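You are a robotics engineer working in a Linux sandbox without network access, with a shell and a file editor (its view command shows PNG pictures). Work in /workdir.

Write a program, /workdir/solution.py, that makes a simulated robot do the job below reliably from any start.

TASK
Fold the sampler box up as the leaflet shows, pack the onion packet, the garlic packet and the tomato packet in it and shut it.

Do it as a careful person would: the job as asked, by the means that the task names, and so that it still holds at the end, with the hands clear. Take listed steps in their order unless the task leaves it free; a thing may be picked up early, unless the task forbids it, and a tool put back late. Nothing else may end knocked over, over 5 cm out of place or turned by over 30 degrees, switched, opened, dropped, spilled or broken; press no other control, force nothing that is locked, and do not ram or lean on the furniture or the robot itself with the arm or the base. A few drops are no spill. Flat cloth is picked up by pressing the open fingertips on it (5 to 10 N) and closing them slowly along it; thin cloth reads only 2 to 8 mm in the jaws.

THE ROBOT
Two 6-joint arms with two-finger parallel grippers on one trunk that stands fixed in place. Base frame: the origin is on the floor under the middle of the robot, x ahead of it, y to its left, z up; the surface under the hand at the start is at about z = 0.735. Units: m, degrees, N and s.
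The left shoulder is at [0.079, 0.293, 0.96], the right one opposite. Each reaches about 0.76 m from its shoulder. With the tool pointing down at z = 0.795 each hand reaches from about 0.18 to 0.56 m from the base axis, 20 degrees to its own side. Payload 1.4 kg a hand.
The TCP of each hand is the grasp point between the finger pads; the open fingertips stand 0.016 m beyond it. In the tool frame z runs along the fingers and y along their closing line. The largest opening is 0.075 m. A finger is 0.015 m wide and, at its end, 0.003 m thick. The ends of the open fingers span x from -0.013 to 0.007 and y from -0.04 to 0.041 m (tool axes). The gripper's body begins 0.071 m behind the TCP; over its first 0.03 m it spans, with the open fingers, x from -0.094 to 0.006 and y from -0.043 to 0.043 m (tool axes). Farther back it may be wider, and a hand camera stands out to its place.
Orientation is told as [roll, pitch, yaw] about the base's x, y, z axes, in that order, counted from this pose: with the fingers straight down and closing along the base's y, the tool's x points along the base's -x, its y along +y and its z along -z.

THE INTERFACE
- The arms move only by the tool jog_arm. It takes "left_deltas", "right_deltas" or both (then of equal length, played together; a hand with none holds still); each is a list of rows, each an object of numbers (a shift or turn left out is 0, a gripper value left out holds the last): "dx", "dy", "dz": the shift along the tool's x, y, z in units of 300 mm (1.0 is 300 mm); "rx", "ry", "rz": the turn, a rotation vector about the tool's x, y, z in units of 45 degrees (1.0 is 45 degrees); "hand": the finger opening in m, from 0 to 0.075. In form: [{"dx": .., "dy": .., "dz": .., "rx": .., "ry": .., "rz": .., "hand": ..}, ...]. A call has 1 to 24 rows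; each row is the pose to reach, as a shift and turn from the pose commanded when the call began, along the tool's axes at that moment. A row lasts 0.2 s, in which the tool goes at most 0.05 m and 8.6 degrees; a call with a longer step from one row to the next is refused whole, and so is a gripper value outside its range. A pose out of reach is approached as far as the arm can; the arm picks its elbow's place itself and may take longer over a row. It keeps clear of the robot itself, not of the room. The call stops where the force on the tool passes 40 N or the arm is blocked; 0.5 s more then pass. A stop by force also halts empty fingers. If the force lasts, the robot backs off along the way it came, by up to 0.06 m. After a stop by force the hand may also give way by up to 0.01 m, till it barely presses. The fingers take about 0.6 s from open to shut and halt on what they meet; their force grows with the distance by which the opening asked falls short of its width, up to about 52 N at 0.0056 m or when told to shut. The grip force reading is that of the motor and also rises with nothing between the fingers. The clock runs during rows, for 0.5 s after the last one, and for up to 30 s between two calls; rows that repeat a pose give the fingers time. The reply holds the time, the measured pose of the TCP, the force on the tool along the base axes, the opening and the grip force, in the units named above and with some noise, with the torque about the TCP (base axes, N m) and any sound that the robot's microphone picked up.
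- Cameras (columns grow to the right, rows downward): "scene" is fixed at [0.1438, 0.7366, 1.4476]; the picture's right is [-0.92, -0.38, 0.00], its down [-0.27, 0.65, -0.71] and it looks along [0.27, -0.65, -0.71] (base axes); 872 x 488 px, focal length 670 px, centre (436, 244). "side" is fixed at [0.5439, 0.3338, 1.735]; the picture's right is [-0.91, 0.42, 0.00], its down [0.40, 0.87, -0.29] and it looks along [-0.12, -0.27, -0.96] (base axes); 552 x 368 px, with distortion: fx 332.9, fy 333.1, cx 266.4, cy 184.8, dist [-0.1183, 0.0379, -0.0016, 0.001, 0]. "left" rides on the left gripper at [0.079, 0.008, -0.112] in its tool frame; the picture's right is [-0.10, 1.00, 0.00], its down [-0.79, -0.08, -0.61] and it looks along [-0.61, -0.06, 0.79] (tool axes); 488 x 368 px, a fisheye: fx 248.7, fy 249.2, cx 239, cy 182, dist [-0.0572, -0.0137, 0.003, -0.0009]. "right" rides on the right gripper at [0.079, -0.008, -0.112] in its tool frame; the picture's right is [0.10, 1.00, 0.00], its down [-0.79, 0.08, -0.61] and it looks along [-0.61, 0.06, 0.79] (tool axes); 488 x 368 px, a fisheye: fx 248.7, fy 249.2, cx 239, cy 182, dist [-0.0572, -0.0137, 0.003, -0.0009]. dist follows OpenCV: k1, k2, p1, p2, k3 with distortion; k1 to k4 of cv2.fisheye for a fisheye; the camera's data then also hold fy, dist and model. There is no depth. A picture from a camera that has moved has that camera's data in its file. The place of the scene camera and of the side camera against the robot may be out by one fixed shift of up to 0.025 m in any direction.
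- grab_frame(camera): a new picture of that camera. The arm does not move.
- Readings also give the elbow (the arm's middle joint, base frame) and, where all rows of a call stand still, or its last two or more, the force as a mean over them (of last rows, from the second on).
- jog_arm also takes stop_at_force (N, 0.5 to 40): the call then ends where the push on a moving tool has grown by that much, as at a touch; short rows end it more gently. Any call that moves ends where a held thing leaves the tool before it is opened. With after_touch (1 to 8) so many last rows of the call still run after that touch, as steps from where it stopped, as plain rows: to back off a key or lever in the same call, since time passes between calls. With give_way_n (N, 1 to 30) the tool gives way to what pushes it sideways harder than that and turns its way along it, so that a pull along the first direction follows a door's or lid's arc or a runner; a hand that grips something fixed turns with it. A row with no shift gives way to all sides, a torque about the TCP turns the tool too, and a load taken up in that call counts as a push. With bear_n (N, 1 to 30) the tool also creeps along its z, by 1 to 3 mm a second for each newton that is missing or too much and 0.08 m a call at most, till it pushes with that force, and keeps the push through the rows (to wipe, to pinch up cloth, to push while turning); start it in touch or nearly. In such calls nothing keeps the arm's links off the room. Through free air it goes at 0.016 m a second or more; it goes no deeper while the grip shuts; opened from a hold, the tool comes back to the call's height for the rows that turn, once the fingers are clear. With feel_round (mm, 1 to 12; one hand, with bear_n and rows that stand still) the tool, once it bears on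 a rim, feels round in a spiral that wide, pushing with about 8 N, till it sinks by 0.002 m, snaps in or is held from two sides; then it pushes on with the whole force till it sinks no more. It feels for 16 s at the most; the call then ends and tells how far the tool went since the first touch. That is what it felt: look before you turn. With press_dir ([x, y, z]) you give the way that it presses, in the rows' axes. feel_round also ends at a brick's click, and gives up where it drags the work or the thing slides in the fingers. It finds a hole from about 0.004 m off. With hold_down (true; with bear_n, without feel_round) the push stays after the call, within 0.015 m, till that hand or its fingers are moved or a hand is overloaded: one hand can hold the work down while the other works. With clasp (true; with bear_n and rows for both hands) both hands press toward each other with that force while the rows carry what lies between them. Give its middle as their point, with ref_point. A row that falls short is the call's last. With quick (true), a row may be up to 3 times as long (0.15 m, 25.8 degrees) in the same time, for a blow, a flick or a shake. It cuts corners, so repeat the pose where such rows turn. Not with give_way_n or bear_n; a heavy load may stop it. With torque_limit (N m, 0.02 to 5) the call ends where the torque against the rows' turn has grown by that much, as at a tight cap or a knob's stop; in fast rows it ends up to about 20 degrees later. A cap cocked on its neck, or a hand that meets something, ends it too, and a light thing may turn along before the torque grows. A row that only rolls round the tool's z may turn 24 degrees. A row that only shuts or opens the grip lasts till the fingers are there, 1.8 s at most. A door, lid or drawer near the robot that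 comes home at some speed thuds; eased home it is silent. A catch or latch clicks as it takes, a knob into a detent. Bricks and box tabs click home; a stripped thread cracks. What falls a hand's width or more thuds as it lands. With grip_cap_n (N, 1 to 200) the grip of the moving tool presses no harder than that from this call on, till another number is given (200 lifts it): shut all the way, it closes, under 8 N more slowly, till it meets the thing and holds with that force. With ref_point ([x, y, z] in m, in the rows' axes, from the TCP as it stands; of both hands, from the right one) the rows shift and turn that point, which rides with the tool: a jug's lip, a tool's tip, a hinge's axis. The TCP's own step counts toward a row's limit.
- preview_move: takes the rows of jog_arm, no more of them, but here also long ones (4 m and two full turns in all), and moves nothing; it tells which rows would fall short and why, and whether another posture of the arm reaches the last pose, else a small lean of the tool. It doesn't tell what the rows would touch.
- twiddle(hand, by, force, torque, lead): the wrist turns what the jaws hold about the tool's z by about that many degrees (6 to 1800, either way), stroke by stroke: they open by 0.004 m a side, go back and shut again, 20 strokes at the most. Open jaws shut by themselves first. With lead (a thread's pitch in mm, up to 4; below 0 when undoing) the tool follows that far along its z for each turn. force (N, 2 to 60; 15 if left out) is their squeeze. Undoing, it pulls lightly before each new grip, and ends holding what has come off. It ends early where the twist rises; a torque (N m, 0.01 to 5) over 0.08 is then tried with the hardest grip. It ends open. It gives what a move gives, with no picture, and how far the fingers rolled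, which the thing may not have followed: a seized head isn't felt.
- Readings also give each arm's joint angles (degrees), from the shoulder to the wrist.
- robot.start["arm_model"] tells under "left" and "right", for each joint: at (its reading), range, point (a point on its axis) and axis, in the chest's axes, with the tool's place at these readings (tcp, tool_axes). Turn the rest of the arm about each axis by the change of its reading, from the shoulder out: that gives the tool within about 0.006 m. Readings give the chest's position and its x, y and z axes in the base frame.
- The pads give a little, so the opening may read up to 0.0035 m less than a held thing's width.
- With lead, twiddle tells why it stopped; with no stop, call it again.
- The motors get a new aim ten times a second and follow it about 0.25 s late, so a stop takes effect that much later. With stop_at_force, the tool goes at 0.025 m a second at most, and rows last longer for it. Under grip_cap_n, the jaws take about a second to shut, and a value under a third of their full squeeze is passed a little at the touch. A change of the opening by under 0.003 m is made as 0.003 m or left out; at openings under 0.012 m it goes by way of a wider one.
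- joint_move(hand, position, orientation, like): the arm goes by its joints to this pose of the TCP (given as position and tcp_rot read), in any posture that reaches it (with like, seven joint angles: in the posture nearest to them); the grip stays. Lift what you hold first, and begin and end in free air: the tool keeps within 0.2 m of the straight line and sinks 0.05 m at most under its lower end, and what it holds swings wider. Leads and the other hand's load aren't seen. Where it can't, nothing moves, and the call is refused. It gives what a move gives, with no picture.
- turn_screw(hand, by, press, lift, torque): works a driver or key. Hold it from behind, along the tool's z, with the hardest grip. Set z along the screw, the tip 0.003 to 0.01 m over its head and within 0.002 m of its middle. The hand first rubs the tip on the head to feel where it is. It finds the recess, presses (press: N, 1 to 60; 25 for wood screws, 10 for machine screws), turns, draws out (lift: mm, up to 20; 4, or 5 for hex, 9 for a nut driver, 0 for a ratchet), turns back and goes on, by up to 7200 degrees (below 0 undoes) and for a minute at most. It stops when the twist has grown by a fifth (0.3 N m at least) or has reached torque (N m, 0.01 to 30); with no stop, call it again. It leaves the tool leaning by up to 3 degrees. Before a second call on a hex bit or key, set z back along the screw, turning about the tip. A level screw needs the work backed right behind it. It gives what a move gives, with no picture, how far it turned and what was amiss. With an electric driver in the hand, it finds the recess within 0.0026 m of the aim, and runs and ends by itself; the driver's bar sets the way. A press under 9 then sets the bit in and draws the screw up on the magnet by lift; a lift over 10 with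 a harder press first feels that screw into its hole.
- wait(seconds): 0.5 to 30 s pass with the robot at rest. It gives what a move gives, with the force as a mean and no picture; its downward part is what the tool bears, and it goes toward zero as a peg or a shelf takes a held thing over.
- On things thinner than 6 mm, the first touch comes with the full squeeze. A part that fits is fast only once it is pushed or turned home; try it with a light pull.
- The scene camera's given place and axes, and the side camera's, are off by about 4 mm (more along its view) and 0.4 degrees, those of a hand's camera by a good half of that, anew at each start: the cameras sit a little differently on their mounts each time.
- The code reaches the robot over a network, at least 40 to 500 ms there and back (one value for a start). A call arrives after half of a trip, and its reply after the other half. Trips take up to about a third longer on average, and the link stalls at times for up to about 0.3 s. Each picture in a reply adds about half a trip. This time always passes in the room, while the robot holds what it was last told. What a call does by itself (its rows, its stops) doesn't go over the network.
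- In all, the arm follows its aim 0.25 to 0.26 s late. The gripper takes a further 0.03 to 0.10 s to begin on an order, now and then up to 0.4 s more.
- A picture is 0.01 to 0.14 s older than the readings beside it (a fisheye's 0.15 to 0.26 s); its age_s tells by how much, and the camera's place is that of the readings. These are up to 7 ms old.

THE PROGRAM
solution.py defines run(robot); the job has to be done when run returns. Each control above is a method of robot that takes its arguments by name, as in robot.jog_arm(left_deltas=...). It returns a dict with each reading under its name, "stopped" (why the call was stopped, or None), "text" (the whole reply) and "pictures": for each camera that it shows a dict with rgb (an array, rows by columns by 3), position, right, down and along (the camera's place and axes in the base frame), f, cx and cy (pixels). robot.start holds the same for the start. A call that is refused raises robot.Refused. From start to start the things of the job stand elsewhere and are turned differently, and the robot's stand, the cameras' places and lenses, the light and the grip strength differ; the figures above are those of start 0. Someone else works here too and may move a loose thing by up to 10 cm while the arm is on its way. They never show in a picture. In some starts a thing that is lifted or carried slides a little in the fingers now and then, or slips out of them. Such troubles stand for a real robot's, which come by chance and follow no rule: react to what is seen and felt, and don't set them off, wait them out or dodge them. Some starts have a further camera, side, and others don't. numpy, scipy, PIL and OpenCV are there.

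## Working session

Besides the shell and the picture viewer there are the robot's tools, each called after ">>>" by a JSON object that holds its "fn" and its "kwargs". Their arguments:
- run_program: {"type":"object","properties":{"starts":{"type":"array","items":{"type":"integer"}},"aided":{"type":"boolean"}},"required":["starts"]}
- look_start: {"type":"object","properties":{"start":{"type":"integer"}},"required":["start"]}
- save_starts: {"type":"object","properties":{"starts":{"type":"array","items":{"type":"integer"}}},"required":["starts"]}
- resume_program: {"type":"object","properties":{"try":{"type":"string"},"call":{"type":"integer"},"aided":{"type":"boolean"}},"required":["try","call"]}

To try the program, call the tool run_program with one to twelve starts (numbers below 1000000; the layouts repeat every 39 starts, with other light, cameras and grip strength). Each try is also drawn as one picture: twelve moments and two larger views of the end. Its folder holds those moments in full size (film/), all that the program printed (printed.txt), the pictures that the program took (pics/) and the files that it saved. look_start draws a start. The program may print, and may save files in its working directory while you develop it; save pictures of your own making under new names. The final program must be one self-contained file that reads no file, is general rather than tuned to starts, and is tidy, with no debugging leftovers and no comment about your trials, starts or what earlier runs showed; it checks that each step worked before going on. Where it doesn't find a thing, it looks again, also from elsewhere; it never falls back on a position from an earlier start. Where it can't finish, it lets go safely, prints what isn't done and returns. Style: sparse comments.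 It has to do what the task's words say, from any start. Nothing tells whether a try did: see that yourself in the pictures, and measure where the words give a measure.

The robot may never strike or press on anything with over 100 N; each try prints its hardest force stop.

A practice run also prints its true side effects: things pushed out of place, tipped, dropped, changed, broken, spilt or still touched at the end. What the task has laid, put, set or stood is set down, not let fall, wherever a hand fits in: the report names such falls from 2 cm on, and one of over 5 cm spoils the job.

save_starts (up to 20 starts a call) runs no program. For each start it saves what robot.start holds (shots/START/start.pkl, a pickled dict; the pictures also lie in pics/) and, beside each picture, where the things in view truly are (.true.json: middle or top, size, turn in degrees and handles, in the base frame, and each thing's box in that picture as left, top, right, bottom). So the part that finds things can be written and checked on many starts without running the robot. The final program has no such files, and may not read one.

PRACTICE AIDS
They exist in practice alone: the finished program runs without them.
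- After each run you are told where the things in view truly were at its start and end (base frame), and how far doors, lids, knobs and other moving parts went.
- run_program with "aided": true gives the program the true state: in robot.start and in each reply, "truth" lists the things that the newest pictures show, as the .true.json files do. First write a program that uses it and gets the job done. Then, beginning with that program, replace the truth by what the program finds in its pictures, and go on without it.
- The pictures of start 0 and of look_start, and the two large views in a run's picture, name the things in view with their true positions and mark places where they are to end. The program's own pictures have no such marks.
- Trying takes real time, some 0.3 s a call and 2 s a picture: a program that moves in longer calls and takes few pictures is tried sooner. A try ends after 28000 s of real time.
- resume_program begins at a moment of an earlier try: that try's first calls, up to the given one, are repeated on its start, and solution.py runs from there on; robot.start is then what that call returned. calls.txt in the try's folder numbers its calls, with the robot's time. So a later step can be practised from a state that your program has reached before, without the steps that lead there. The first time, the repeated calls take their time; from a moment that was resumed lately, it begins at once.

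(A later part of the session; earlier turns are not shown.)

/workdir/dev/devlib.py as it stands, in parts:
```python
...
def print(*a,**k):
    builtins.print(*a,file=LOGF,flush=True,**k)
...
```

```bash
cd /workdir/dev; cat d_moves.py e_job.py
```

```text
# ---------------------------------------------------------------- strokes

def leaning(frame, yaw, out=0, side=0):
    """Tool axes for fingers that point down a frame's z, with the hand leaning toward its y and its x."""
    turn = np.radians(yaw)
    return frame[:3, :3] @ axes([-np.tan(np.radians(side)), -np.tan(np.radians(out)), -1], [np.cos(turn), np.sin(turn), 0])


def tipped(R, point, local=TIP):
    return pose(R, point - R @ local)


def standing(R, point, jaw=0.0):
    """Tool pose with the fingertips over a point and the lowest of them at its height."""
    T = tipped(R, point)
    return shifted(T, EZ * (point[2] - carry(T, skin(jaw))[:, 2].min()))


def fingertip(jaw, finger):
    return TIP + EY * finger * jaw / 2


def against(box, name, R, aim, jaw=0.0, finger=0):
    """Tool pose with the fingertip near `aim` and the finger just touching a panel's outer face; the point of touch."""
    F, T, S = box.frames[name], tipped(R, aim, fingertip(jaw, finger)), skin(jaw, finger)
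    P = carry(inv(F) @ T, S)
    depth = np.where(PANELS[name].outside(P) < 0.001, P[:, 2], -1)
    if depth.max() == -1:
        return shifted(T, -F[:3, 2] * HALF), fingertip(jaw, finger)
    return shifted(T, -F[:3, 2] * (HALF + depth.max())), S[depth > depth.max() - 0.001].mean(0)


def radial(C, angle):
    """Along a panel bent by that angle at crease C, and the way that it moves."""
    c, s = np.cos(np.radians(angle)), np.sin(np.radians(angle))
    return C[:3, :3] @ [0, c, s], C[:3, :3] @ [0, -s, c]


def pry(box, name, R, spot, depth, torque, jaw=0.075):
    """Press a finger's pad on a lying panel's edge toward its crease, and lift the edge by friction."""
    C = box.crease(name)
    finger = int(np.sign(R[:, 1] @ C[:3, 1]))
    root, tip = carry(C, [spot, 0, 0]), fingertip(jaw, finger)
    floor, lift = TABLE - (skin(jaw, finger) @ R[2]).min(), torque / depth

    def way(angle, beyond, inward, upward, speed=None):
        e, _ = radial(C, angle)
        T = tipped(R, root + e * (depth + beyond), tip)
        T[2, 3] = floor + depth * e[2]
        return Way(T, jaw, upward * EZ - inward * C[:3, 1], box.bent({name: angle}), tip, speed)
    down = way(0, 0.008, 0, -2.5, 0.015)
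    ways = [down.free(0.006 * EZ), down, way(0, 0, 2, -3, 0.025), way(0, 0, 12, -3)]
    return ways + [way(a, 0, h, v * lift) for a, h, v in ((3, 12, 0.5), (12, 12, 0.9), (21, 11, 0.5), (30, 8, 0.2), (40, 4, 0.2))]


def pushing(box, name, R, spot, radius, force, jaw=0.0, finger=0):
    """A finger against a panel's outer face, that far from its crease."""
    C = box.crease(name)
    e, m = radial(C, box.angles[name])
    T, at = against(box, name, R, carry(C, [spot, 0, 0]) + e * radius, jaw, finger)
    return Way(T, jaw, m * force, box, at)


class Nip:
    """One fingertip stands on the card behind a crease while the other finger draws the panel up toward it."""

    def __init__(self, box, name, R, spot, stand):
        self.box, self.name, self.R, self.stand = box, name, R, stand
        self.C = box.crease(name)
        self.finger, self.foot = -int(np.sign(R[:, 1] @ self.C[:3, 1])), carry(self.C, [spot, -stand, HALF])

    def way(self, jaw, lean, angle, down, inward=0, lift=0, **more):
        jaw = round(min(jaw, 0.075), 4)
        tip = fingertip(jaw, self.finger)
        T = tipped(rot(self.C[:3, 0], lean) @ self.R, self.foot, tip)
        T[2, 3] += self.foot[2] - carry(T, skin(jaw, self.finger))[:, 2].min()
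        force = -down * EZ - inward * self.C[:3, 1]
        return Way(T, jaw, force, self.box.bent({self.name: angle}), tip, torque=self.C[:3, 0] * lift * jaw, **more)

    def land(self, lean, lift):
        angle = self.box.angles[self.name]
        first = self.way(0.075, lean, angle, 3, 0, 0.4 * lift, speed=0.015)
        return [first.free(0.014 * EZ), first, self.way(0.075, lean, angle, 14, 0, 1.5 * lift)]


def break_crease(box, name, R, spot):
    """A lying panel is caught by its edge, and rises as the hand leans over."""
    depth, lift = PANELS[name].depth, 7 if name == 'lid flap' else 4.5
    nip = Nip(box, name, R, spot, 0.066 - depth)
    ways = nip.land(-2.3, -3.3) + [nip.way(0.066, -2.6, 0, 14, 2, -5, order=0.057), nip.way(0.066, -2.6, 0, 22, 5, -4, order=0.054)]
    for angle, share in ((5, 0.6), (15, 1), (25, 0.8), (35, 0.3), (43, 0.1)):
        x, z = nip.stand + depth * np.cos(np.radians(angle)), depth * np.sin(np.radians(angle)) - 2 * HALF
        ways.append(nip.way(np.hypot(x, z), np.degrees(np.arctan2(z, x)), angle, 21 - angle / 12, 5, share * lift, order=0.054))
    return ways


def fold_over(box, name, R, spot, top):
    """The pad gets behind a raised panel, and the closing jaws lay it over unless its edge would jam on the pad."""
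    depth, rest = PANELS[name].depth, np.radians(box.angles[name])
    first = np.interp(box.angles[name], [35, 80], [-0.04, 0.25])
    stand = min(0.05, (0.069 - depth * np.cos(rest - first)) / np.cos(first))
    last = np.arcsin(min(0.66, 0.021 / stand))
    nip, grasp = Nip(box, name, R, spot, stand), depth * np.sin(rest - first) - stand * np.sin(first)
    ways = nip.land(np.degrees(first), -1.0 * (first < 0))
    for lean in np.linspace(first, last, 5):
        across = np.arcsin(min(0.9, (grasp + stand * np.sin(lean)) / depth))
        jaw = stand * np.cos(lean) + depth * np.cos(across)
        ways.append(nip.way(jaw, np.degrees(lean), np.degrees(lean + across), 18, 2.5, 1, order=jaw - 0.006))
    if across < 0.93:
        return ways
    angle = np.radians(top)
    jaw = (HALF + stand * np.sin(angle) + 0.0035 * np.cos(angle)) / np.sin(angle - last)
    return ways + [nip.way(jaw - 0.001, np.degrees(last), top, 15, 2.5)]


def raise_front(box, R, spot):
    finger = int(np.sign(R[:, 1] @ box.crease('front wall')[:3, 1]))
    ways = pry(box, 'front wall', R, spot, 0.099, 0.33)
    return ways + [pushing(box.bent({'front wall': a}), 'inner wall', R, spot, r, 2, 0.075, finger) for a, r in ((55, 0.04), (70, 0.035), (85, 0.035))]


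def roll_front(box, R, spot):
    """The leading finger pushes the wall up and its top over; then the jaws close on both layers as they go down."""
    finger, reach = -int(np.sign(R[:, 1] @ box.crease('front wall')[:3, 1])), 0.035
    jaw, ways = reach + 0.01, []
    for front, top, force in ((25, 0, 0), (45, 0, 0), (60, 0, 1), (75, 0, 1.5), (90, 0, 2), (90, 15, 6), (90, 35, 4), (90, 55, 4), (90, 75, 4), (90, 90, 5)):
        bent = box.bent({'front wall': front, 'wall top': top})
        ways.append(pushing(bent, 'inner wall', R, spot, reach - 0.02 * (front < 50), force, jaw, finger))
    C = bent.crease('inner wall')
    for angle, force in ((15, 8), (30, 4.5), (45, 3.5), (60, 2.5), (75, 1), (88, 0)):
        e, m = radial(C, angle)
        point = carry(C, [spot, 0, 0]) + reach * e - HALF * m
        jaw = round((point @ box.T[:3, 1] - box.T[:3, 3] @ box.T[:3, 1]) + 0.0715, 4)
        tip = fingertip(jaw, finger)
        ways.append(Way(tipped(R, point, tip), jaw, -force * EZ, bent.bent({'inner wall': angle}), tip, 0.025))
    return ways


def grasp(box, name, point, along, flip):
    """Tool pose that has a panel between the pads; the point and the fingers' direction are in the blank's axes."""
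    F = box.frames[name]
    return F @ pose(axes([*along, 0], flip * np.cross(EZ, [*along, 0])), mm(*point, 0))


def leading(name, T, boxes, jaw=0.022):
    """Take a panel at tool pose T and lead it through a row of states."""
    hold = inv(boxes[0].frames[name]) @ T
    return [Way(T, jaw, box=boxes[0])] + [Way(box.frames[name] @ hold, 0.003, box=box, order=0) for box in boxes]


def twist_ear(box, name, radius, tilt, flip, top):
    side, s, f = PANELS[name].parent, np.sign(PANELS[name].hinge[0]), PANELS[name].out[1]
    boxes = [box.bent({side: 87, name: angle}) for angle in np.linspace(box.angles[name], top, 9)]
    along = [-s * np.cos(np.radians(tilt)), -f * np.sin(np.radians(tilt))]
    return leading(name, grasp(boxes[0], name, (s * 127, f * (65.7 + radius)), along, flip), boxes)


# ---------------------------------------------------------------- the job

def other(hand):
    return HANDS[1 - HANDS.index(hand)]


def facing(arm, point):
    """Axes over a point with y toward the arm's foot and z up."""
    y = unit(np.r_[arm.points[0, :2] - point[:2], 0])
    return pose(np.column_stack([np.cross(y, EZ), y, EZ]), point)


class Crew:
    """Both hands at the table: where things are, and how the arms get about between them."""

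    def __init__(self, robot):
        self.rig = Rig(robot)
        self.arms = self.rig.arms
        self.box = None
        self.parks = {h: pose(rot(EZ, s * 5) @ DOWN, (0.3, s * 0.33, TABLE + 0.24)) for h, s in zip(HANDS, (1, -1))}

    def room_for(self, hand, T, jaw, box=None):
        """Clearance of a hand in free air, from the table's things and from the card."""
        spare, spheres = limb(self.arms[hand], T, jaw)
        low = np.minimum((spheres[..., 9:, :] @ [0, 0, 1, -1]).min(-1) - TABLE - 0.03, (spare - 3) / 800)
        return low if self.box is None else np.minimum(low, hand_off_card(box or self.box, T, jaw) - 0.008)

    def travel(self, speed=0.25, **goals):
        """Bring hands to Ways in free air, round each other and over the card."""
        stations, jaws = [], []
        for h, arm in self.arms.items():
            way = goals.get(h) or Way(arm.goal, arm.jaw)
            via = [shifted(T, 0.09 * EZ) for T in (arm.goal, way.T)] + [self.parks[h]]
            q, spare, _ = posture(arm, np.array(via))
            end = arm.reaching(way.T, posture(arm, way.T)[0]) if h in goals else arm.q_goal
            stations.append([arm.q_goal, end] + [v - arm.offset for v in q[spare > 0]])
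            jaws.append(max(arm.jaw, way.jaw))
        legs = {}

        def leg(k, i, j):
            if (k, i, j) not in legs:
                arm = self.arms[HANDS[k]]
                T = np.array([arm.fk(q + arm.offset) for q in np.linspace(stations[k][i], stations[k][j], 14)])
                room = self.room_for(HANDS[k], T, jaws[k])
                legs[k, i, j] = limb(arm, T, jaws[k])[1], room.min() >= min(0, room[0], room[-1]) - 0.002
            return legs[k, i, j]
        queue, done = [(0, [(0, 0)])], set()
        while queue:
            cost, route = heapq.heappop(queue)
            if route[-1] in done:
                continue
            if len(route) > 1:
                (A, free_a), (B, free_b) = (leg(k, route[-2][k], route[-1][k]) for k in (0, 1))
                between = apart(A, B)
                if not (free_a and free_b and between.min() >= min(0.03, between[0], between[-1]) - 0.003):
                    continue
            if route[-1] == (1, 1):
                break
            done.add(route[-1])
            for node in np.ndindex(len(stations[0]), len(stations[1])):
                length = [np.abs(stations[k][node[k]] - stations[k][route[-1][k]]).max() for k in (0, 1)]
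                heapq.heappush(queue, (cost + 0.1 + max(length) + 0.2 * sum(length), route + [node]))
        else:
            raise Trouble('no clear way for the arms')
        steps = {h: [] for h in HANDS}
        for arm in self.arms.values():
            arm.lag = LAG.copy()
        for a, b in zip(route, route[1:]):
            span = max(np.abs((stations[k][b[k]] - stations[k][a[k]]) * [0.5, 0.5, 0.4, 0.3, 0.3, 0.3]).max() for k in (0, 1))
            s = np.linspace(0, 1, int(span / speed * 7) + 3)[1:]
            for k, h in enumerate(HANDS):
                jaw = goals[h].jaw if h in goals else self.arms[h].jaw
                steps[h] += [(stations[k][a[k]] + (stations[k][b[k]] - stations[k][a[k]]) * u, jaw, np.zeros(6))
                             for u in s + 0.6 * s * (1 - s) * (2 * s - 1)]
        self.rig.follow(steps)

    def viewpoint(self, hand, point, roll=0, height=0.17, lean=(0, 0), avoid=None):
        """A pose in easy reach from which a hand's camera has the point well in its picture."""
        arm = self.arms[hand]
        frame = facing(arm, point)
        options = []
        for back in np.arange(0, 0.4, 0.02):
            for out in (0, 12, 24):
                R = leaning(frame, 90 + roll, lean[0] + out, lean[1])
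                T = pose(R, point + height * EZ + (back + 0.3 * height - 0.03) * frame[:3, 1])
                options.append((back + out / 300, T))
        T = np.array([T for _, T in options])
        spare, spheres = limb(arm, T, 0.075)
        score = np.minimum(spare, 12) / 20 - [c for c, _ in options] + 10 * np.minimum(self.room_for(hand, T, 0.075), 0)
        if avoid is not None:
            score += 20 * np.minimum(apart(spheres, avoid) - 0.05, 0)
        return Way(T[score.argmax()], 0.075)

    def survey(self):
        """Find the blank, and take from views of it how the arms and cameras truly stand."""
        rig = self.rig
        for h, arm in self.arms.items():
            rig.jump(h, shifted(arm.tool, 0.01 * EZ))
        near = [rig.picture(h) for h in HANDS]
        self.travel(**{h: Way(self.parks[h], 0.075) for h in HANDS})
        cams = [rig.picture(c) for c in rig.cameras]
        box, score = locate(near + cams, Box.lying(0.4, 0.1, 0), range(-180, 180, 6), 0.6)
        self.box = box
        middle = carry(box.T, mm(0, 50, 0))
        for h in HANDS:
            for roll, height, lean in ((0, 0.2, (0, 0)), (70, 0.13, (5, 15)), (-70, 0.13, (5, -15)), (0, 0.11, (20, 0))):
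                park = self.parks[other(h)]
                view = self.viewpoint(h, middle, roll, height, lean, limb(self.arms[other(h)], park, 0.075)[1])
                self.travel(**{h: view, other(h): Way(park, 0.075)})
                cams.append(rig.picture(h))
        box, _ = fit(cams, box, reaches=(24, 16, 10, 6, 4, 3, 2, 2), sway=(0.0015, 0.005), arms=list(self.arms.values()))
        rig.places = {c: cam.T for c, cam in zip(rig.cameras, cams)}
        self.box = box
        return cams

    def look(self, loose=(), hands=HANDS):
        cams = [self.rig.picture(c) for c in (*hands, 'scene')]
        self.box, agree = fit(cams, self.box, loose, reaches=(16, 10, 6, 4, 3, 2))
        return cams

    def holds(self, hand, box, panel, spots):
        """Poses in which a hand can press the card down at one of the spots, with their costs."""
        poses, costs = [], []
        for cost, spot in spots:
            point = carry(box.frames[panel], mm(*spot, 1.5))
            frame = facing(self.arms[hand], point)
            for roll in (0, -45, 45, -90, 90):
                for out in (-12, 5, 20, 35):
                    for side in (0, -25, 25):
                        poses.append(standing(leaning(frame, 90 + roll, out, side), point))
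                        costs.append(cost + (np.hypot(out, side) / 75) ** 2 + abs(roll) / 2000)
        return np.array(poses), np.array(costs)

    def choose(self, strokes, panel, spots, down, touch, banned=(), hands=HANDS):
        """The stroke, the hand for it and the other hand's hold on the card that leave most room."""
        best, states = (-np.inf,), [w.box for w in strokes[0][1][::4] + strokes[0][1][-1:]]
        for hand in hands:
            arm, helper = self.arms[hand], self.arms[other(hand)]
            H, costs = self.holds(other(hand), states[0], panel, spots)
            spare = np.minimum(limb(helper, H, 0)[0], limb(helper, pose(p=0.07 * EZ) @ H, 0)[0] + 3)
            H, worth = H[spare > 4], (-costs - np.maximum(1 - spare / 20, 0) ** 2)[spare > 4]
            for box in states:
                clear = hand_off_card(box, H, 0, touch=[n for n in NAMES if max(abs(box.angles.get(m, 0)) for m in lineage(n)) < 3])
                worth = np.where(clear < 0.006, -np.inf, worth - np.maximum(1 - clear / 0.025, 0) ** 2 / 3)
            keep = [i for i in np.argsort(-worth)[:160] if np.isfinite(worth[i]) and all(gap(H[i], T)[0] > 0.003 for T in banned)]
            if not keep:
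                continue
            H, worth = H[keep], worth[keep]
            spare, pressed = limb(helper, np.array([commanded(helper, Way(T, 0, -1.15 * down * EZ)) for T in H]), 0)
            worth, spheres = np.where(spare > 3, worth, -np.inf), limb(helper, H, 0)[1]
            ranked = []
            for cost, ways in strokes:
                spare = limb(arm, np.array([w.T for w in ways] + [ways[0].free(0.06 * EZ).T]), ways[0].jaw)[0].min()
                if spare > 4 and all(gap(ways[0].T, T)[0] > 0.003 for T in banned):
                    ranked.append((-cost - max(1 - spare / 25, 0) ** 2, ways))
            for value, ways in sorted(ranked, key=lambda r: -r[0]):
                if value + worth.max() < best[0]:
                    break
                clear = min(hand_off_card(w.box, w.T, w.jaw, touch=touch) for w in ways[::2])
                if clear < 0.002:
                    continue
                between = 1
                for w in ways[::3] + ways[-1:]:
                    spare, worker = limb(arm, commanded(arm, w), w.jaw)
                    between = np.minimum(between, apart(worker, pressed)) if spare > 3 else 0 * worth
                    between = np.minimum(between, apart(limb(arm, w.T, w.jaw)[1], spheres))
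                total = np.where(between > 0.015, worth - np.maximum(1 - between / 0.05, 0) ** 2, -np.inf)
                total += value - max(1 - clear / 0.012, 0) ** 2
                if total.max() > best[0]:
                    best = (total.max(), hand, ways, Way(H[total.argmax()], 0, -down * EZ))
        return best

    def single(self, strokes, touch, banned=()):
        """The stroke and the hand for it that leave most room, with the other hand parked."""
        best = (-np.inf,)
        for hand, arm in self.arms.items():
            parked = limb(self.arms[other(hand)], self.parks[other(hand)], 0.075)[1]
            for cost, ways in strokes:
                T = np.array([w.T for w in ways] + [w.free(0.06 * EZ).T for w in (ways[0], ways[-1])[:2 if ways[-1].order == 0 else 1]])
                spare, spheres = limb(arm, T, 0.075)
                value = -cost - max(1 - spare.min() / 25, 0) ** 2
                if spare.min() < 4 or value < best[0] or any(gap(T[0], B)[0] < 0.003 for B in banned):
                    continue
                loaded = max(ways, key=lambda w: np.linalg.norm(w.force))
                value -= 2 * (1 - arm.bearable(posture(arm, loaded.T)[0], loaded.wrench)[1])
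                spare = limb(arm, np.array([commanded(arm, w) for w in ways[2::2]]), 0.075)[0].min()
                clear = min(hand_off_card(w.box, w.T, w.jaw, touch=touch) for w in ways[::2])
                value -= max(1 - clear / 0.012, 0) ** 2
                if value > best[0] and spare > 3 and clear > 0.002 and apart(spheres, parked).min() > 0.02:
                    best = (value, hand, ways)
        return best

    def approach(self, strokes, touch):
        """Bring one hand over the start of a stroke. `strokes` makes them for a box."""
        banned = []
        for _ in range(6):
            planned = self.box
            choice = self.single(strokes(planned), touch, banned)
            if len(choice) == 1:
                break
            _, hand, ways = choice
            self.travel(**{hand: ways[0].free(0.06 * EZ), other(hand): Way(self.parks[other(hand)], 0.075)})
            self.look(hands=[hand])
            d, a = gap(planned.T, self.box.T)
            if d + a / 300 > 0.02:
                continue
            ways = [w.but(T=self.box.T @ inv(planned.T) @ w.T, box=Box(self.box.T, w.box.angles)) for w in ways]
            if self.rig.allowed(**{hand: ways}):
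                return hand, ways
            banned.append(ways[0].T)
        raise Trouble('no way to set a hand to the %s' % touch[0])

    def engage(self, strokes, panel, spots, down, touch, hands=HANDS):
        """Pin the card with one hand and bring the other to the start of a stroke. `strokes` makes them for a box."""
        banned = []
        for _ in range(6):
            planned = self.box
            choice = self.choose(strokes(planned), panel, spots, down, touch, banned, hands)
            if len(choice) == 1:
                break
            _, hand, ways, hold = choice
            self.travel(**{hand: ways[0].free(0.06 * EZ), other(hand): hold.free(0.06 * EZ)})
            self.look(hands=[hand])
            d, a = gap(planned.T, self.box.T)
            if d + a / 300 > 0.02:
                continue
            D = self.box.T @ inv(planned.T)
            ways, hold = [w.but(T=D @ w.T, box=Box(self.box.T, w.box.angles)) for w in ways], hold.but(T=D @ hold.T)
            if not self.rig.allowed(**{hand: ways, other(hand): [hold.but(force=hold.force - w.force * [0.4, 0.4, 0]) for w in ways]}):
                banned += [ways[0].T if len(banned) % 2 else hold.T]
                continue
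            self.hand, self.hold = hand, hold
            self.rig.move(0.1, **{hand: [ways[0].free(0.04 * EZ)], other(hand): [hold.free(0.012 * EZ)]})
            for arm in self.arms.values():
                arm.learn()
            self.rig.move(0.08, **{other(hand): [hold.but(force=-3 * EZ, speed=0.015), hold]})
            return ways
        raise Trouble('no way to set both hands to the %s' % touch[0])

    def push(self, ways, speed=0.06):
        """Follow Ways with the working hand while the other holds; gives how far its point is off the last."""
        holds = [self.hold.but(force=self.hold.force - w.force * [0.4, 0.4, 0]) for w in ways]
        self.rig.move(speed, **{self.hand: ways, other(self.hand): holds})
        return carry(self.arms[self.hand].tool, ways[-1].at) - carry(ways[-1].T, ways[-1].at)

    def leave(self, ways):
        self.push(ways, 0.1)
        self.rig.move(0.12, **{self.hand: [ways[-1].free(0.015 * EZ), ways[-1].free(0.03 * EZ)],
                               other(self.hand): [self.hold.free(), self.hold.free(0.06 * EZ)]})

    def recover(self):
        """Open both hands, draw them off whatever they touch, and make sure of their commanded poses."""
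        for h, arm in self.arms.items():
            for step in range(4):
                low = arm.tool[2, 3] < TABLE + 0.13
                try:
                    if low and step == 0 and 0.0015 < arm.opening < 0.07:
                        self.rig.move(0.08, squeeze=200, **{h: [Way(arm.tool, min(arm.opening + 0.02 + 0.05 * (arm.opening > 0.008), 0.075))] * 2})
                    elif low and step:
                        self.rig.move(0.08, **{h: [Way(arm.tool, arm.jaw).back(0.04)]})
                except Trouble:
                    pass
        for h, arm in self.arms.items():
            if not arm.synced:
                self.rig.jump(h, shifted(arm.tool, 0.01 * EZ))
```

```bash
cd /workdir/dev; cat devlib.py x4.py off.py off2.py s11_sides.py
```

```text
import pickle,builtins,time
SHORT={'left side':'LS','right side':'RS','left back ear':'LB','right back ear':'RB','left front ear':'LF','right front ear':'RF','front wall':'F','wall top':'T','inner wall':'I','back wall':'B','lid':'L','left lid wing':'LW','right lid wing':'RW','lid flap':'P'}
TRUTH={}
I=lambda v:','.join(str(int(round(x))) for x in v)
def tangles(): return {n:TRUTH['sampler box '+n]['now'] for n in SHORT if 'sampler box '+n in TRUTH}
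def tbox():
    t=TRUTH['sampler box'];return Box.lying(*t['centre'][:2],t['yaw'],{**dict.fromkeys(SHORT,0.),**tangles()})
def astr(a): return ' '.join(f'{SHORT[k]}{round(v)}' for k,v in a.items() if abs(v)>=1)
def show(rig,tag,hands=HANDS):
    b=TRUTH.get('sampler box')
    print(tag,astr(tangles()),'|',b and I(list(np.array(b['centre'])*1000)+[b['yaw'],b['tilt']]),*['%s e%s'%(h[0].upper(),I((rig.arms[h].tool-rig.arms[h].goal)[:3,3]*1000)) for h in hands])
LOG=[];CAMS=[]
_take=Rig.take
def take(self,reply):
    r=_take(self,reply)
    TRUTH.update({t['name']:t for t in reply.get('truth',[])})
    LOG.append(dict(r={k:v for k,v in reply.items() if k not in('pictures',)},arms={h:dict(q=a.q,qc=a.q_cmd,qg=a.q_goal,way=a.way,w=a.wrench,tool=a.tool,goal=a.goal) for h,a in self.arms.items()}))
    return r
Rig.take=take
_picture=Rig.picture
def picture(self,camera):
    c=_picture(self,camera)
    CAMS.append(dict(name=camera,T=c.T.copy(),links=c.links,mount=getattr(c,'mount',None),truth=dict(TRUTH),t=self.reply['t']))
    return c
Rig.picture=picture
LOGF=open('log.txt','w')
def print(*a,**k):
    builtins.print(*a,file=LOGF,flush=True,**k)
def run(robot):
    import traceback
    np.set_printoptions(precision=1,suppress=True,linewidth=200)
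    TRUTH.update({t['name']:t for t in robot.start.get('truth',[])})
    try: main(robot)
    except Exception: print(traceback.format_exc()[-900:])
    finally: pickle.dump((dict(robot.start,pictures=None),LOG,CAMS),open('log.pkl','wb'))
def ear_strokes(box,name,top=142):
    return [((t/70)**2+abs(r-36)/200,twist_ear(box,name,r,t,f,top)) for r in (32,44) for t in (-15,0,15,30) for f in (1,-1)]
grid=lambda xs,ys:[(0,(x,y)) for x in xs for y in ys]
_engage=Crew.engage
def engage(crew,*a,**k):
    ways=_engage(crew,*a,**k);Rb=crew.box.T[:3,:3]
    print('>',a[4][0],crew.hand,'z',I(ways[0].T[:3,2]@Rb*100),'x',I(ways[0].T[:3,0]@Rb*100),'hold',I(carry(inv(crew.box.T)@crew.hold.T,TIP)*1000),'err',I((crew.box.place-tbox().place)*[1e3,1e3,1]) if TRUTH else '','t',crew.rig.reply['t'])
    return ways
Crew.engage=engage
def resume(robot):
    crew=Crew(robot);d=pickle.load(open('/workdir/dev/state.pkl','rb')) if 0 else STATE
    for h,arm in crew.arms.items(): arm.offset,arm.seat=np.array(d[h][0]),np.array(d[h][1]);crew.rig.jump(h,shifted(arm.tool,.01*EZ))
    crew.rig.places={k:np.array(v) for k,v in d['places'].items()};crew.box=Box.lying(*d['place'],d['angles'])
    return crew
def mark(crew,tag):
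    d={h:(a.offset.tolist(),a.seat.tolist()) for h,a in crew.arms.items()};d.update(places={k:v.tolist() for k,v in crew.rig.places.items()},place=crew.box.place.tolist(),angles={k:float(v) for k,v in crew.box.angles.items()})
    open('state_%s.py'%tag,'w').write('STATE=%r\n'%d);print('mark',tag,'t',crew.rig.reply['t'])

def prise(crew,ways,n):
    C=crew.box.crease(n)
    for k in range(4):
        e0=crew.push(ways[:3])@C[:3,:3];e=crew.push(ways[3:9])@C[:3,:3];print('  pass',I(e0*1e3),I(e*1e3),astr(tangles()))
        if e[1]>-.012: return True
        crew.push([ways[8].free(),ways[8].free(C[:3,1]*.04),ways[0].free(C[:3,1]*.005)],.1)
    crew.leave([ways[0]])
def press(crew,w,e,secs=2):
    m=unit(w.force)
    for k in range(2):
        print('  top',I(e*1e3),'along %.1f F %.1f'%(e@m*1e3,np.linalg.norm(w.force)),astr(tangles()))
        w=w.but(force=w.force-m*(e@m)*150);crew.push([w]);crew.rig.rest(secs);e=carry(crew.arms[crew.hand].tool,w.at)-carry(w.T,w.at)
    print('  top',I(e*1e3),'along %.1f F %.1f'%(e@m*1e3,np.linalg.norm(w.force)),astr(tangles()))
def ear(crew,n):
    rig=crew.rig
    for k in range(2):
        ways=crew.engage(lambda b:[(c+(142-top)/30,w) for top in (142,105,75)[:3-2*k] for c,w in ear_strokes(b,n,top)],'floor',grid((-60,0,60),(-140,-90,-35,35,95,150,215)),14,[n]);h=crew.hand
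        crew.push(ways[:1]);rig.grip(h,0,grip_cap_n=15);rig.rest(1);print('  grip',crew.arms[h].opening,astr(tangles()))
        e=crew.push(ways[1:]);print('  top',ways[-1].box.angles[n],I(e*1e3),astr(tangles()));rig.rest(1)
        back=[w for w in ways[:0:-1] if w.box.angles[n]>.6*ways[-1].box.angles[n]-5];crew.push(back)
        w=back[-1].but(jaw=.022,order=None);crew.push([w,w]);crew.leave([w.free(.03*EZ)]);show(crew.rig,'  left',[]);crew.box=crew.box.bent(tangles())
        if ways[-1].box.angles[n]>140: break

def slides(box,n,target):
    s=SIDES[n.split()[0]];d=np.array(target)-box.place;d[2]=wrap(d[2]);out=[]
    for a in (85,100):
        boxes=[Box.lying(*(box.place+d*u),{**box.angles,n:a}) for u in np.linspace(0,1,7)]
        out+=[((t/70)**2+abs(y)/300+(a-85)/100,leading(n,grasp(boxes[0],n,(s*129,y),(-s*np.cos(np.radians(t)),np.sin(np.radians(t))),f),boxes,.04)) for y in (-25,0,25) for t in (-25,0,25) for f in (1,-1)]
    return out
def slide(crew,n,target):
    rig=crew.rig;h,ws=crew.approach(lambda b:slides(b,n,target),[n]);print('> slide',n,h,'t',rig.reply['t'])
    rig.move(.08,**{h:ws[:1]});rig.grip(h,0,grip_cap_n=25);rig.rest(1);print('  grip',crew.arms[h].opening,astr(tangles()))
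    rig.move(.05,20,**{h:ws[1:]});w=ws[-1].but(jaw=.04,order=None);rig.move(.1,**{h:[w,w,w.free(.06*EZ)]});show(rig,'  left',[])
    crew.box=Box.lying(*target,crew.box.angles).bent(tangles());crew.look(hands=[h]);print('  seen',I((crew.box.place-tbox().place)*[1e3,1e3,1]))

def nips(fn,box,n,*a):
    C=box.crease(n);mid=.005*(1 if 'left' in n else -1)*0
    return [((side/40)**2+abs(spot)*3,fn(box,n,leaning(C,yaw,0,side),spot,*a)) for yaw in (0,180) for side in (0,-12,12,-24,24) for spot in ((0,) if 'wing' in n else (0,-.03,.03))]
def rep(crew,h,w,n):
    arm=crew.arms[h];C=crew.box.crease(n)
    print('  ',round(w.box.angles[n]),'jaw %.1f/%.1f'%(arm.opening*1e3,w.jaw*1e3),crew.rig.reply[h+'_grip_force'],'e',I((carry(arm.tool,fingertip(arm.opening,np.sign(w.at[1])))-carry(w.T,w.at))@C[:3,:3]*1e3),'F',I(arm.force@C[:3,:3]),'lag',round(gap(arm.seen,arm.cmd)[0]*1e3),astr({k:v for k,v in tangles().items() if k==n or k in('wall top','front wall','inner wall') and 'wall' in n}))
def letgo(crew,h,ws,n):
    w=ws[-1];tip=fingertip(.075,np.sign(w.at[1]))
    o=Way(tipped(w.T[:3,:3],carry(w.T,w.at),tip),.075,(0,0,-6),at=tip)
    crew.rig.move(.1,50,squeeze=200,**{h:[o,ws[1].but(torque=0,speed=None),ws[0],ws[0].free(.06*EZ)]});crew.box=crew.box.bent(tangles());show(crew.rig,'  left',[])
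def brk(crew,n):
    rig=crew.rig;h,ws=crew.approach(lambda b:nips(break_crease,b.bent({n:0}),n),[n,PANELS[n].parent]);print('>',n,h,'z',I(ws[0].T[:3,2]@crew.box.T[:3,:3]*100),'t',rig.reply['t'])
    cap=15 if n in('lid flap','front wall','inner wall') else 12
    rig.move(.1,**{h:ws[:1]});crew.arms[h].learn();rig.move(.08,**{h:ws[1:3]});rep(crew,h,ws[2],n);rig.move(.06,squeeze=cap,closing=.015,**{h:ws[3:5]});rep(crew,h,ws[4],n)
    rig.move(.06,18,**{h:ws[5:]});rep(crew,h,ws[-1],n);letgo(crew,h,ws,n)
def over(crew,n,top,secs=4):
    rig=crew.rig;h,ws=crew.approach(lambda b:nips(fold_over,b,n,top),[n,PANELS[n].parent]);print('>',n,h,'z',I(ws[0].T[:3,2]@crew.box.T[:3,:3]*100),'t',rig.reply['t'])
    rig.move(.1,**{h:ws[:1]});crew.arms[h].learn();rig.move(.08,**{h:ws[1:3]});rep(crew,h,ws[2],n);rig.move(.05,20,squeeze=8,closing=.03,**{h:ws[3:8]});rep(crew,h,ws[7],n)
    if len(ws)>8: rig.send({h:[(crew.arms[h].q_cmd,j) for j in np.linspace(ws[7].grip,ws[8].jaw,5)[1:]]},grip_cap_n=12);rep(crew,h,ws[-1],n);rig.rest(secs)
    letgo(crew,h,ws,n)
def fold(crew,n,top,goal,tries=5):
    for k in range(tries):
        a=tangles()[n]
        if a>=goal: break
        attempt(crew,brk,n) if a<8 else attempt(crew,over,n,top)

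def fronts(fn,box,outs):
    C=box.crease('front wall')
    return [((side/40)**2+abs(spot)*3,fn(box,leaning(C,yaw,o,side),spot)) for yaw in (0,180) for o in outs for side in (0,-12,12) for spot in (0,-.02,.02)]
def front(crew):
    n='front wall';rig=crew.rig;T=['front wall','wall top','inner wall'];spots=grid((-70,-35,0,35,70),(0,25))
    ways=crew.engage(lambda b:fronts(raise_front,b,(5,)),'floor',spots,20,T);C=crew.box.crease(n)
    if not prise(crew,ways,n): return
    e=crew.push(ways[9:]);print('  up',I(e*1e3),astr(tangles()))
    crew.leave([w.free() for w in ways[:8:-1]]+[ways[9].free(C[:3,1]*.04)]);show(rig,'  left',[]);crew.box=crew.box.bent(tangles())
def roll(crew):
    rig=crew.rig;T=['front wall','wall top','inner wall'];spots=grid((-70,-35,0,35,70),(0,25))
    ways=crew.engage(lambda b:fronts(roll_front,b,(0,)),'floor',spots,20,T);C=crew.box.crease('front wall');h=crew.hand
    for a,b in ((0,5),(5,6),(6,8),(8,10),(10,12),(12,14),(14,16)):
        e=crew.push(ways[a:b])@C[:3,:3];print('  ',b,I(e*1e3),crew.arms[h].opening,astr(tangles()),rig.reply.get('sound'))
    rig.grip(h,0,grip_cap_n=25);rig.rest(1.5);print('  sq',crew.arms[h].opening,astr(tangles()),[l for e in LOG[-4:] for l in e['r']['text'].splitlines() if 'lick' in l or 'sound' in l])
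    w=ways[-1].but(jaw=.03,force=(0,0,0));rig.move(.08,squeeze=200,**{h:[w,w]});crew.leave([w.free(.045*EZ)]);show(rig,'  left',[]);crew.box=crew.box.bent(tangles())
def attempt(crew,fn,*a):
    try: fn(crew,*a)
    except Trouble as e: print('!',fn.__name__,a,str(e)[:90],astr(tangles()));crew.recover();crew.box=crew.box.bent(tangles())

def main(robot):
    crew=resume(robot)
    fold(crew,'right side',138,70)
    attempt(crew,slide,'right side',(.40,.15,-20))
    fold(crew,'left side',138,70);mark(crew,'sides')
    for n in NAMES:
        if 'ear' in n and crew.box.angles[PANELS[n].parent]>60: attempt(crew,ear,n)
    mark(crew,'ears')
import sys,os,glob,json,pickle,time
sys.path.insert(0,'/workdir')
for _f in sorted(glob.glob('/workdir/dev/[a-g]_*.py')): exec(compile(open(_f).read(),_f,'exec'))
from rect import truth
np.set_printoptions(precision=1,suppress=True,linewidth=180)
def start(i): return pickle.load(open(f'/workdir/shots/{i}/start.pkl','rb'))
def draw(cam,box,s=1.5):
    im=cv2.resize(cam.rgb,None,fx=s,fy=s);e=Edges(cam,box);o,st,cl=e.search(1.5)
    for u,f,x in zip(e.u,e.free,st): cv2.circle(im,tuple(((u+.5)*s).astype(int)),1,((0,255,0) if f else (0,200,255)) if x>.5 else (255,0,0),-1)
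    return im
def sheet(ims,cols,name='/workdir/pics/r.png'):
    H=min(i.shape[0] for i in ims);ims=[cv2.resize(i,(i.shape[1]*H//i.shape[0],H),interpolation=cv2.INTER_AREA) for i in ims]
    rows=[np.hstack(ims[i:i+cols]) for i in range(0,len(ims),cols)];W=max(r.shape[1] for r in rows)
    cv2.imwrite(name,np.vstack([np.pad(r,((0,0),(0,W-r.shape[1]),(0,0))) for r in rows])[...,::-1])
def loadpic(f):
    d=json.load(open(f[:-4]+'.json'));d['rgb']=cv2.imread(f)[...,::-1].copy();return d
def runcams(d):
    """cameras of a run, as they were made in it"""
    st,LOG,CAMS=pickle.load(open(d+'/log.pkl','rb'));fs=[f for f in sorted(glob.glob(d+'/pics/*.png')) if not os.path.basename(f).startswith('000_')]
    arms={h:Arm(h,st) for h in HANDS};out=[]
    for f,c in zip(fs,CAMS):
        e=[e for e in LOG if e['r']['t']<=c['t']][-1]
        for a in arms.values(): a.read(e['r'])
        cam=Camera(loadpic(f),arms.get(c['name']));cam.links=c['links'];cam.info=c;cam.file=f;out.append(cam)
    return arms,out
def truebox(th):
    t=th['sampler box'];return Box.lying(*t['centre'][:2],t['yaw'],{n:th.get('sampler box '+n,{}).get('now',0.) for n in NAMES[1:]})
from off import *
import builtins
_src=open('/workdir/dev/devlib.py').read().replace("LOGF=open('log.txt','w')","LOGF=sys.stdout")
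exec(_src)
class Fake:
    def __init__(s,i): s.start=start(i)
def crew_at(i=4): return Crew(Fake(i))
STATE={'left': ([-0.02070415261579534, -0.010624153888792726, -0.0031115905114135244, 0.003922352682613483, -0.0055580317621466615, -0.000642889560350408], [[0.9999988557306885, 0.0005617151914340403, -0.0014046399386780273, -0.0006556073576205329], [-0.0005605350945311359, 0.9999994897686025, 0.000840394515885169, 0.0012575241991017857], [0.0014051112843530091, -0.0008396062042666885, 0.9999986603609529, -0.0016072497160052879], [0.0, 0.0, 0.0, 1.0]]), 'right': ([-0.022294866629991392, 0.0014297628493292146, 0.00729981946472639, -0.005069007270452368, -0.036127980971743155, 0.008923211002343416], [[0.9999896074838719, -0.0008224369016553163, 0.004484252646157067, 0.004287411371048988], [0.0008277924020153235, 0.9999989462733075, -0.001192565307939742, -0.0017868176217887563], [-0.004483267111263476, 0.001196264944454745, 0.9999892345751487, 0.0005173340812408556], [0.0, 0.0, 0.0, 1.0]]), 'places': {'scene': [[0.8730366707237428, -0.39978290790835364, 0.2792500637707063, 0.11854757178233429], [-0.4876451656522676, -0.7121535276177743, 0.5050144012971636, -0.4756357729095004], [-0.0030272078843791897, -0.5770710351818923, -0.816688347147505, 1.6491300791187153], [0.0, 0.0, 0.0, 1.0]], 'side': [[0.21965117174288043, 0.9471289930664756, -0.23388038234290362, 0.7033244372488757], [0.975577240202214, -0.21362708644422554, 0.05111278056203465, 0.0009613755222657878], [-0.00155278826982841, -0.23939536008501625, -0.9709209290247867, 2.1438649318512857], [0.0, 0.0, 0.0, 1.0]]}, 'place': [0.4213036042630889, 0.14665558779461982, -18.695694675722265], 'angles': {'front wall': 0.2, 'wall top': -0.0, 'inner wall': -0.0, 'back wall': 0.0, 'lid': -0.0, 'lid flap': 0.0, 'left side': 76.4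, 'left front ear': 0.1, 'left back ear': 0.1, 'left lid wing': 0.1, 'right side': 73.7, 'right front ear': -0.0, 'right back ear': 0.0, 'right lid wing': 0.1}}
```

View /workdir/start0/pics/000_scene.png

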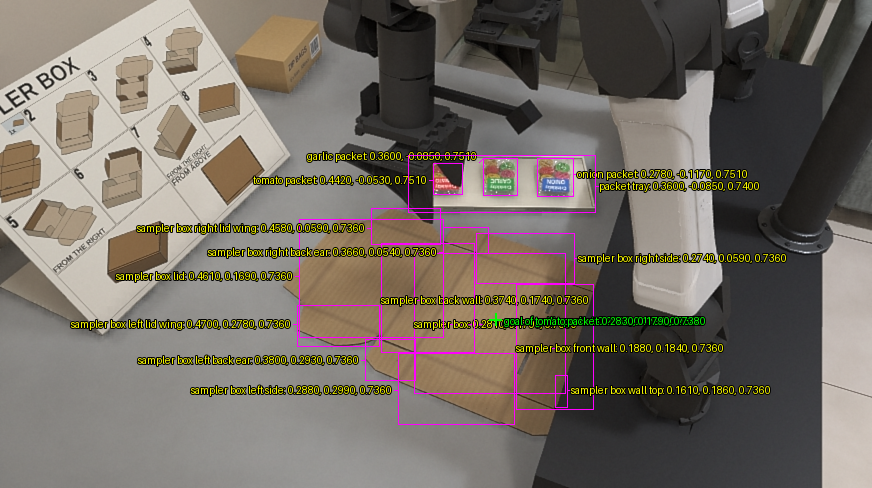

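```bash
cd /workdir; ls; ls pics | head -50; ls runs | tail -5; cat runs/037_start11/log.txt; cat runs/037_start11/printed.txt | head -30; ls runs/037_start11; python3 - <<'E'
import json
d=json.load(open('/workdir/shots/11/pics/000_scene.true.json')) if 0 else None
import glob
f=glob.glob('/workdir/shots/11/**/*scene.true.json',recursive=True)[0]
for t in json.load(open(f)): print(json.dumps(t)[:420])
E
```

```text
dev
geo0.py
pics
rect.py
runs
shots
solution.py
start0
summ.py
leaf.png
m0.png
r.png
r2.png
templ.png
033_start11
034_start11
035_start11
036_start11
037_start11
> right side left z -4,0,-100 t 50.6
   0 jaw 74.5/75.0 0.0 e 0,-2,4 F -2,-7,18 lag 62 
   0 jaw 61.7/66.0 11.8 e 2,2,2 F 1,8,20 lag 84 
   43 jaw 55.3/60.8 0.0 e 3,4,2 F 2,7,10 lag 85 RS9
  left RS9 | 374,140,736,-5,0
> right side left z -4,0,-100 t 64.7
   9 jaw 74.7/75.0 0.0 e 2,0,3 F 1,2,19 lag 60 RS9
   74 jaw 51.0/56.7 0.1 e 4,1,0 F 0,5,11 lag 92 RS59
  left RS26 | 375,138,736,-5,0
> right side left z -4,0,-100 t 77.6
   26 jaw 75.0/75.0 0.0 e 3,1,3 F -1,-4,18 lag 57 RS25
   104 jaw 36.2/42.3 0.0 e 3,1,-1 F 0,2,15 lag 100 RS106
   138 jaw 16.3/16.6 0.1 e 4,4,0 F 0,3,14 lag 93 RS129
  left RS74 | 381,135,736,-4,0
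> slide right side left t 104.9
  grip 0.0025 RS85
  left RS74 | 404,148,737,-19,0
  seen 2,5,0
> left side left z 4,0,-100 t 121.6
   0 jaw 74.7/75.0 0.1 e -2,5,0 F 0,2,17 lag 34 
   0 jaw 63.5/66.0 8.1 e -1,5,0 F 0,11,24 lag 26 
   43 jaw 56.0/60.8 5.4 e -2,6,1 F 0,11,17 lag 79 LS42
  left LS16 RS74 | 404,148,736,-19,0
> left side left z 4,0,-100 t 135.6
   16 jaw 74.7/75.0 0.0 e -1,8,0 F 1,0,17 lag 38 LS16
! over ('left side', 138) stopped in row 15 (left hand): the held thing left the tool; the commanded pose is now the LS49 RS74
> left side left z 4,-21,-98 t 150.4
   34 jaw 74.7/75.0 0.1 e 0,10,0 F 2,2,22 lag 44 LS34
   105 jaw 37.5/43.9 0.1 e 0,8,1 F 0,10,19 lag 87 LS107
   138 jaw 19.0/18.9 0.0 e 1,8,2 F 0,7,18 lag 79 LS130
  left LS76 RS74 | 414,146,736,-19,0
mark sides t 173.9
> left front ear left z 5,0,-100 x 0,100,0 hold 60,-140,6 err 6,-2,0 t 188.3
  grip 0.0025 LS87 RS74
  top 142.0 0,1,-2 LS86 RS74 LF140
  left LS75 RS74 LF78 | 413,146,737,-18,0
> left back ear left z 5,0,-100 x 0,-100,0 hold 60,-140,4 err 5,4,0 t 220.4
  grip 0.0025 LS87 RS74 LF78 F-2
  top 142.0 3,-5,2 LS86 RS74 LB141 LF78
  left LS74 RS74 LB78 LF78 | 413,146,737,-18,0
> right front ear right z -5,50,-86 x -3,-87,-50 hold 60,150,2 err 5,3,0 t 250.6
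  grip 0.0025 LS74 RS85 LB78 LF78 F1 B-3 L2
  top 75.0 -1,-1,5 LS74 RS86 LB78 LF78 RF75 F1
  left LS74 RS74 LB78 LF78 RF39 | 414,145,737,-18,0
! ear ('right front ear',) right hand out of reach, approached as far as the arm can: row 13 (row 13: the arm would m LS74 RS74 LB78 LF78 RF39
File "solution.py", line 1328, in attempt
    except Trouble as e: print('!',fn.__name__,a,str(e)[:90],astr(tangles()));crew.recover();crew.box=crew.box.bent(tangles())
                                                                              ~~~~~~~~~~~~^^
  File "solution.py", line 1193, in recover
    self.rig.jump(h, shifted(arm.tool, 0.01 * EZ))
    ~~~~~~~~~~~~~^^^^^^^^^^^^^^^^^^^^^^^^^^^^^^^^^
  File "solution.py", line 242, in jump
    self.take(self.robot.joint_move(hand=hand, position=cmd[:3, 3].tolist(), orientation=angles.tolist()))
              ~~~~~~~~~~~~~~~~~~~~~^^^^^^^^^^^^^^^^^^^^^^^^^^^^^^^^^^^^^^^^^^^^^^^^^^^^^^^^^^^^^^^^^^^^^^
    return self._answer()
           ~~~~~~~~~~~~^^
Refused: it found no way there; nothing moved

calls.txt
film
film.png
log.pkl
log.txt
pics
printed.txt
solution.py
state_sides.py
"time_s"
"things"
```

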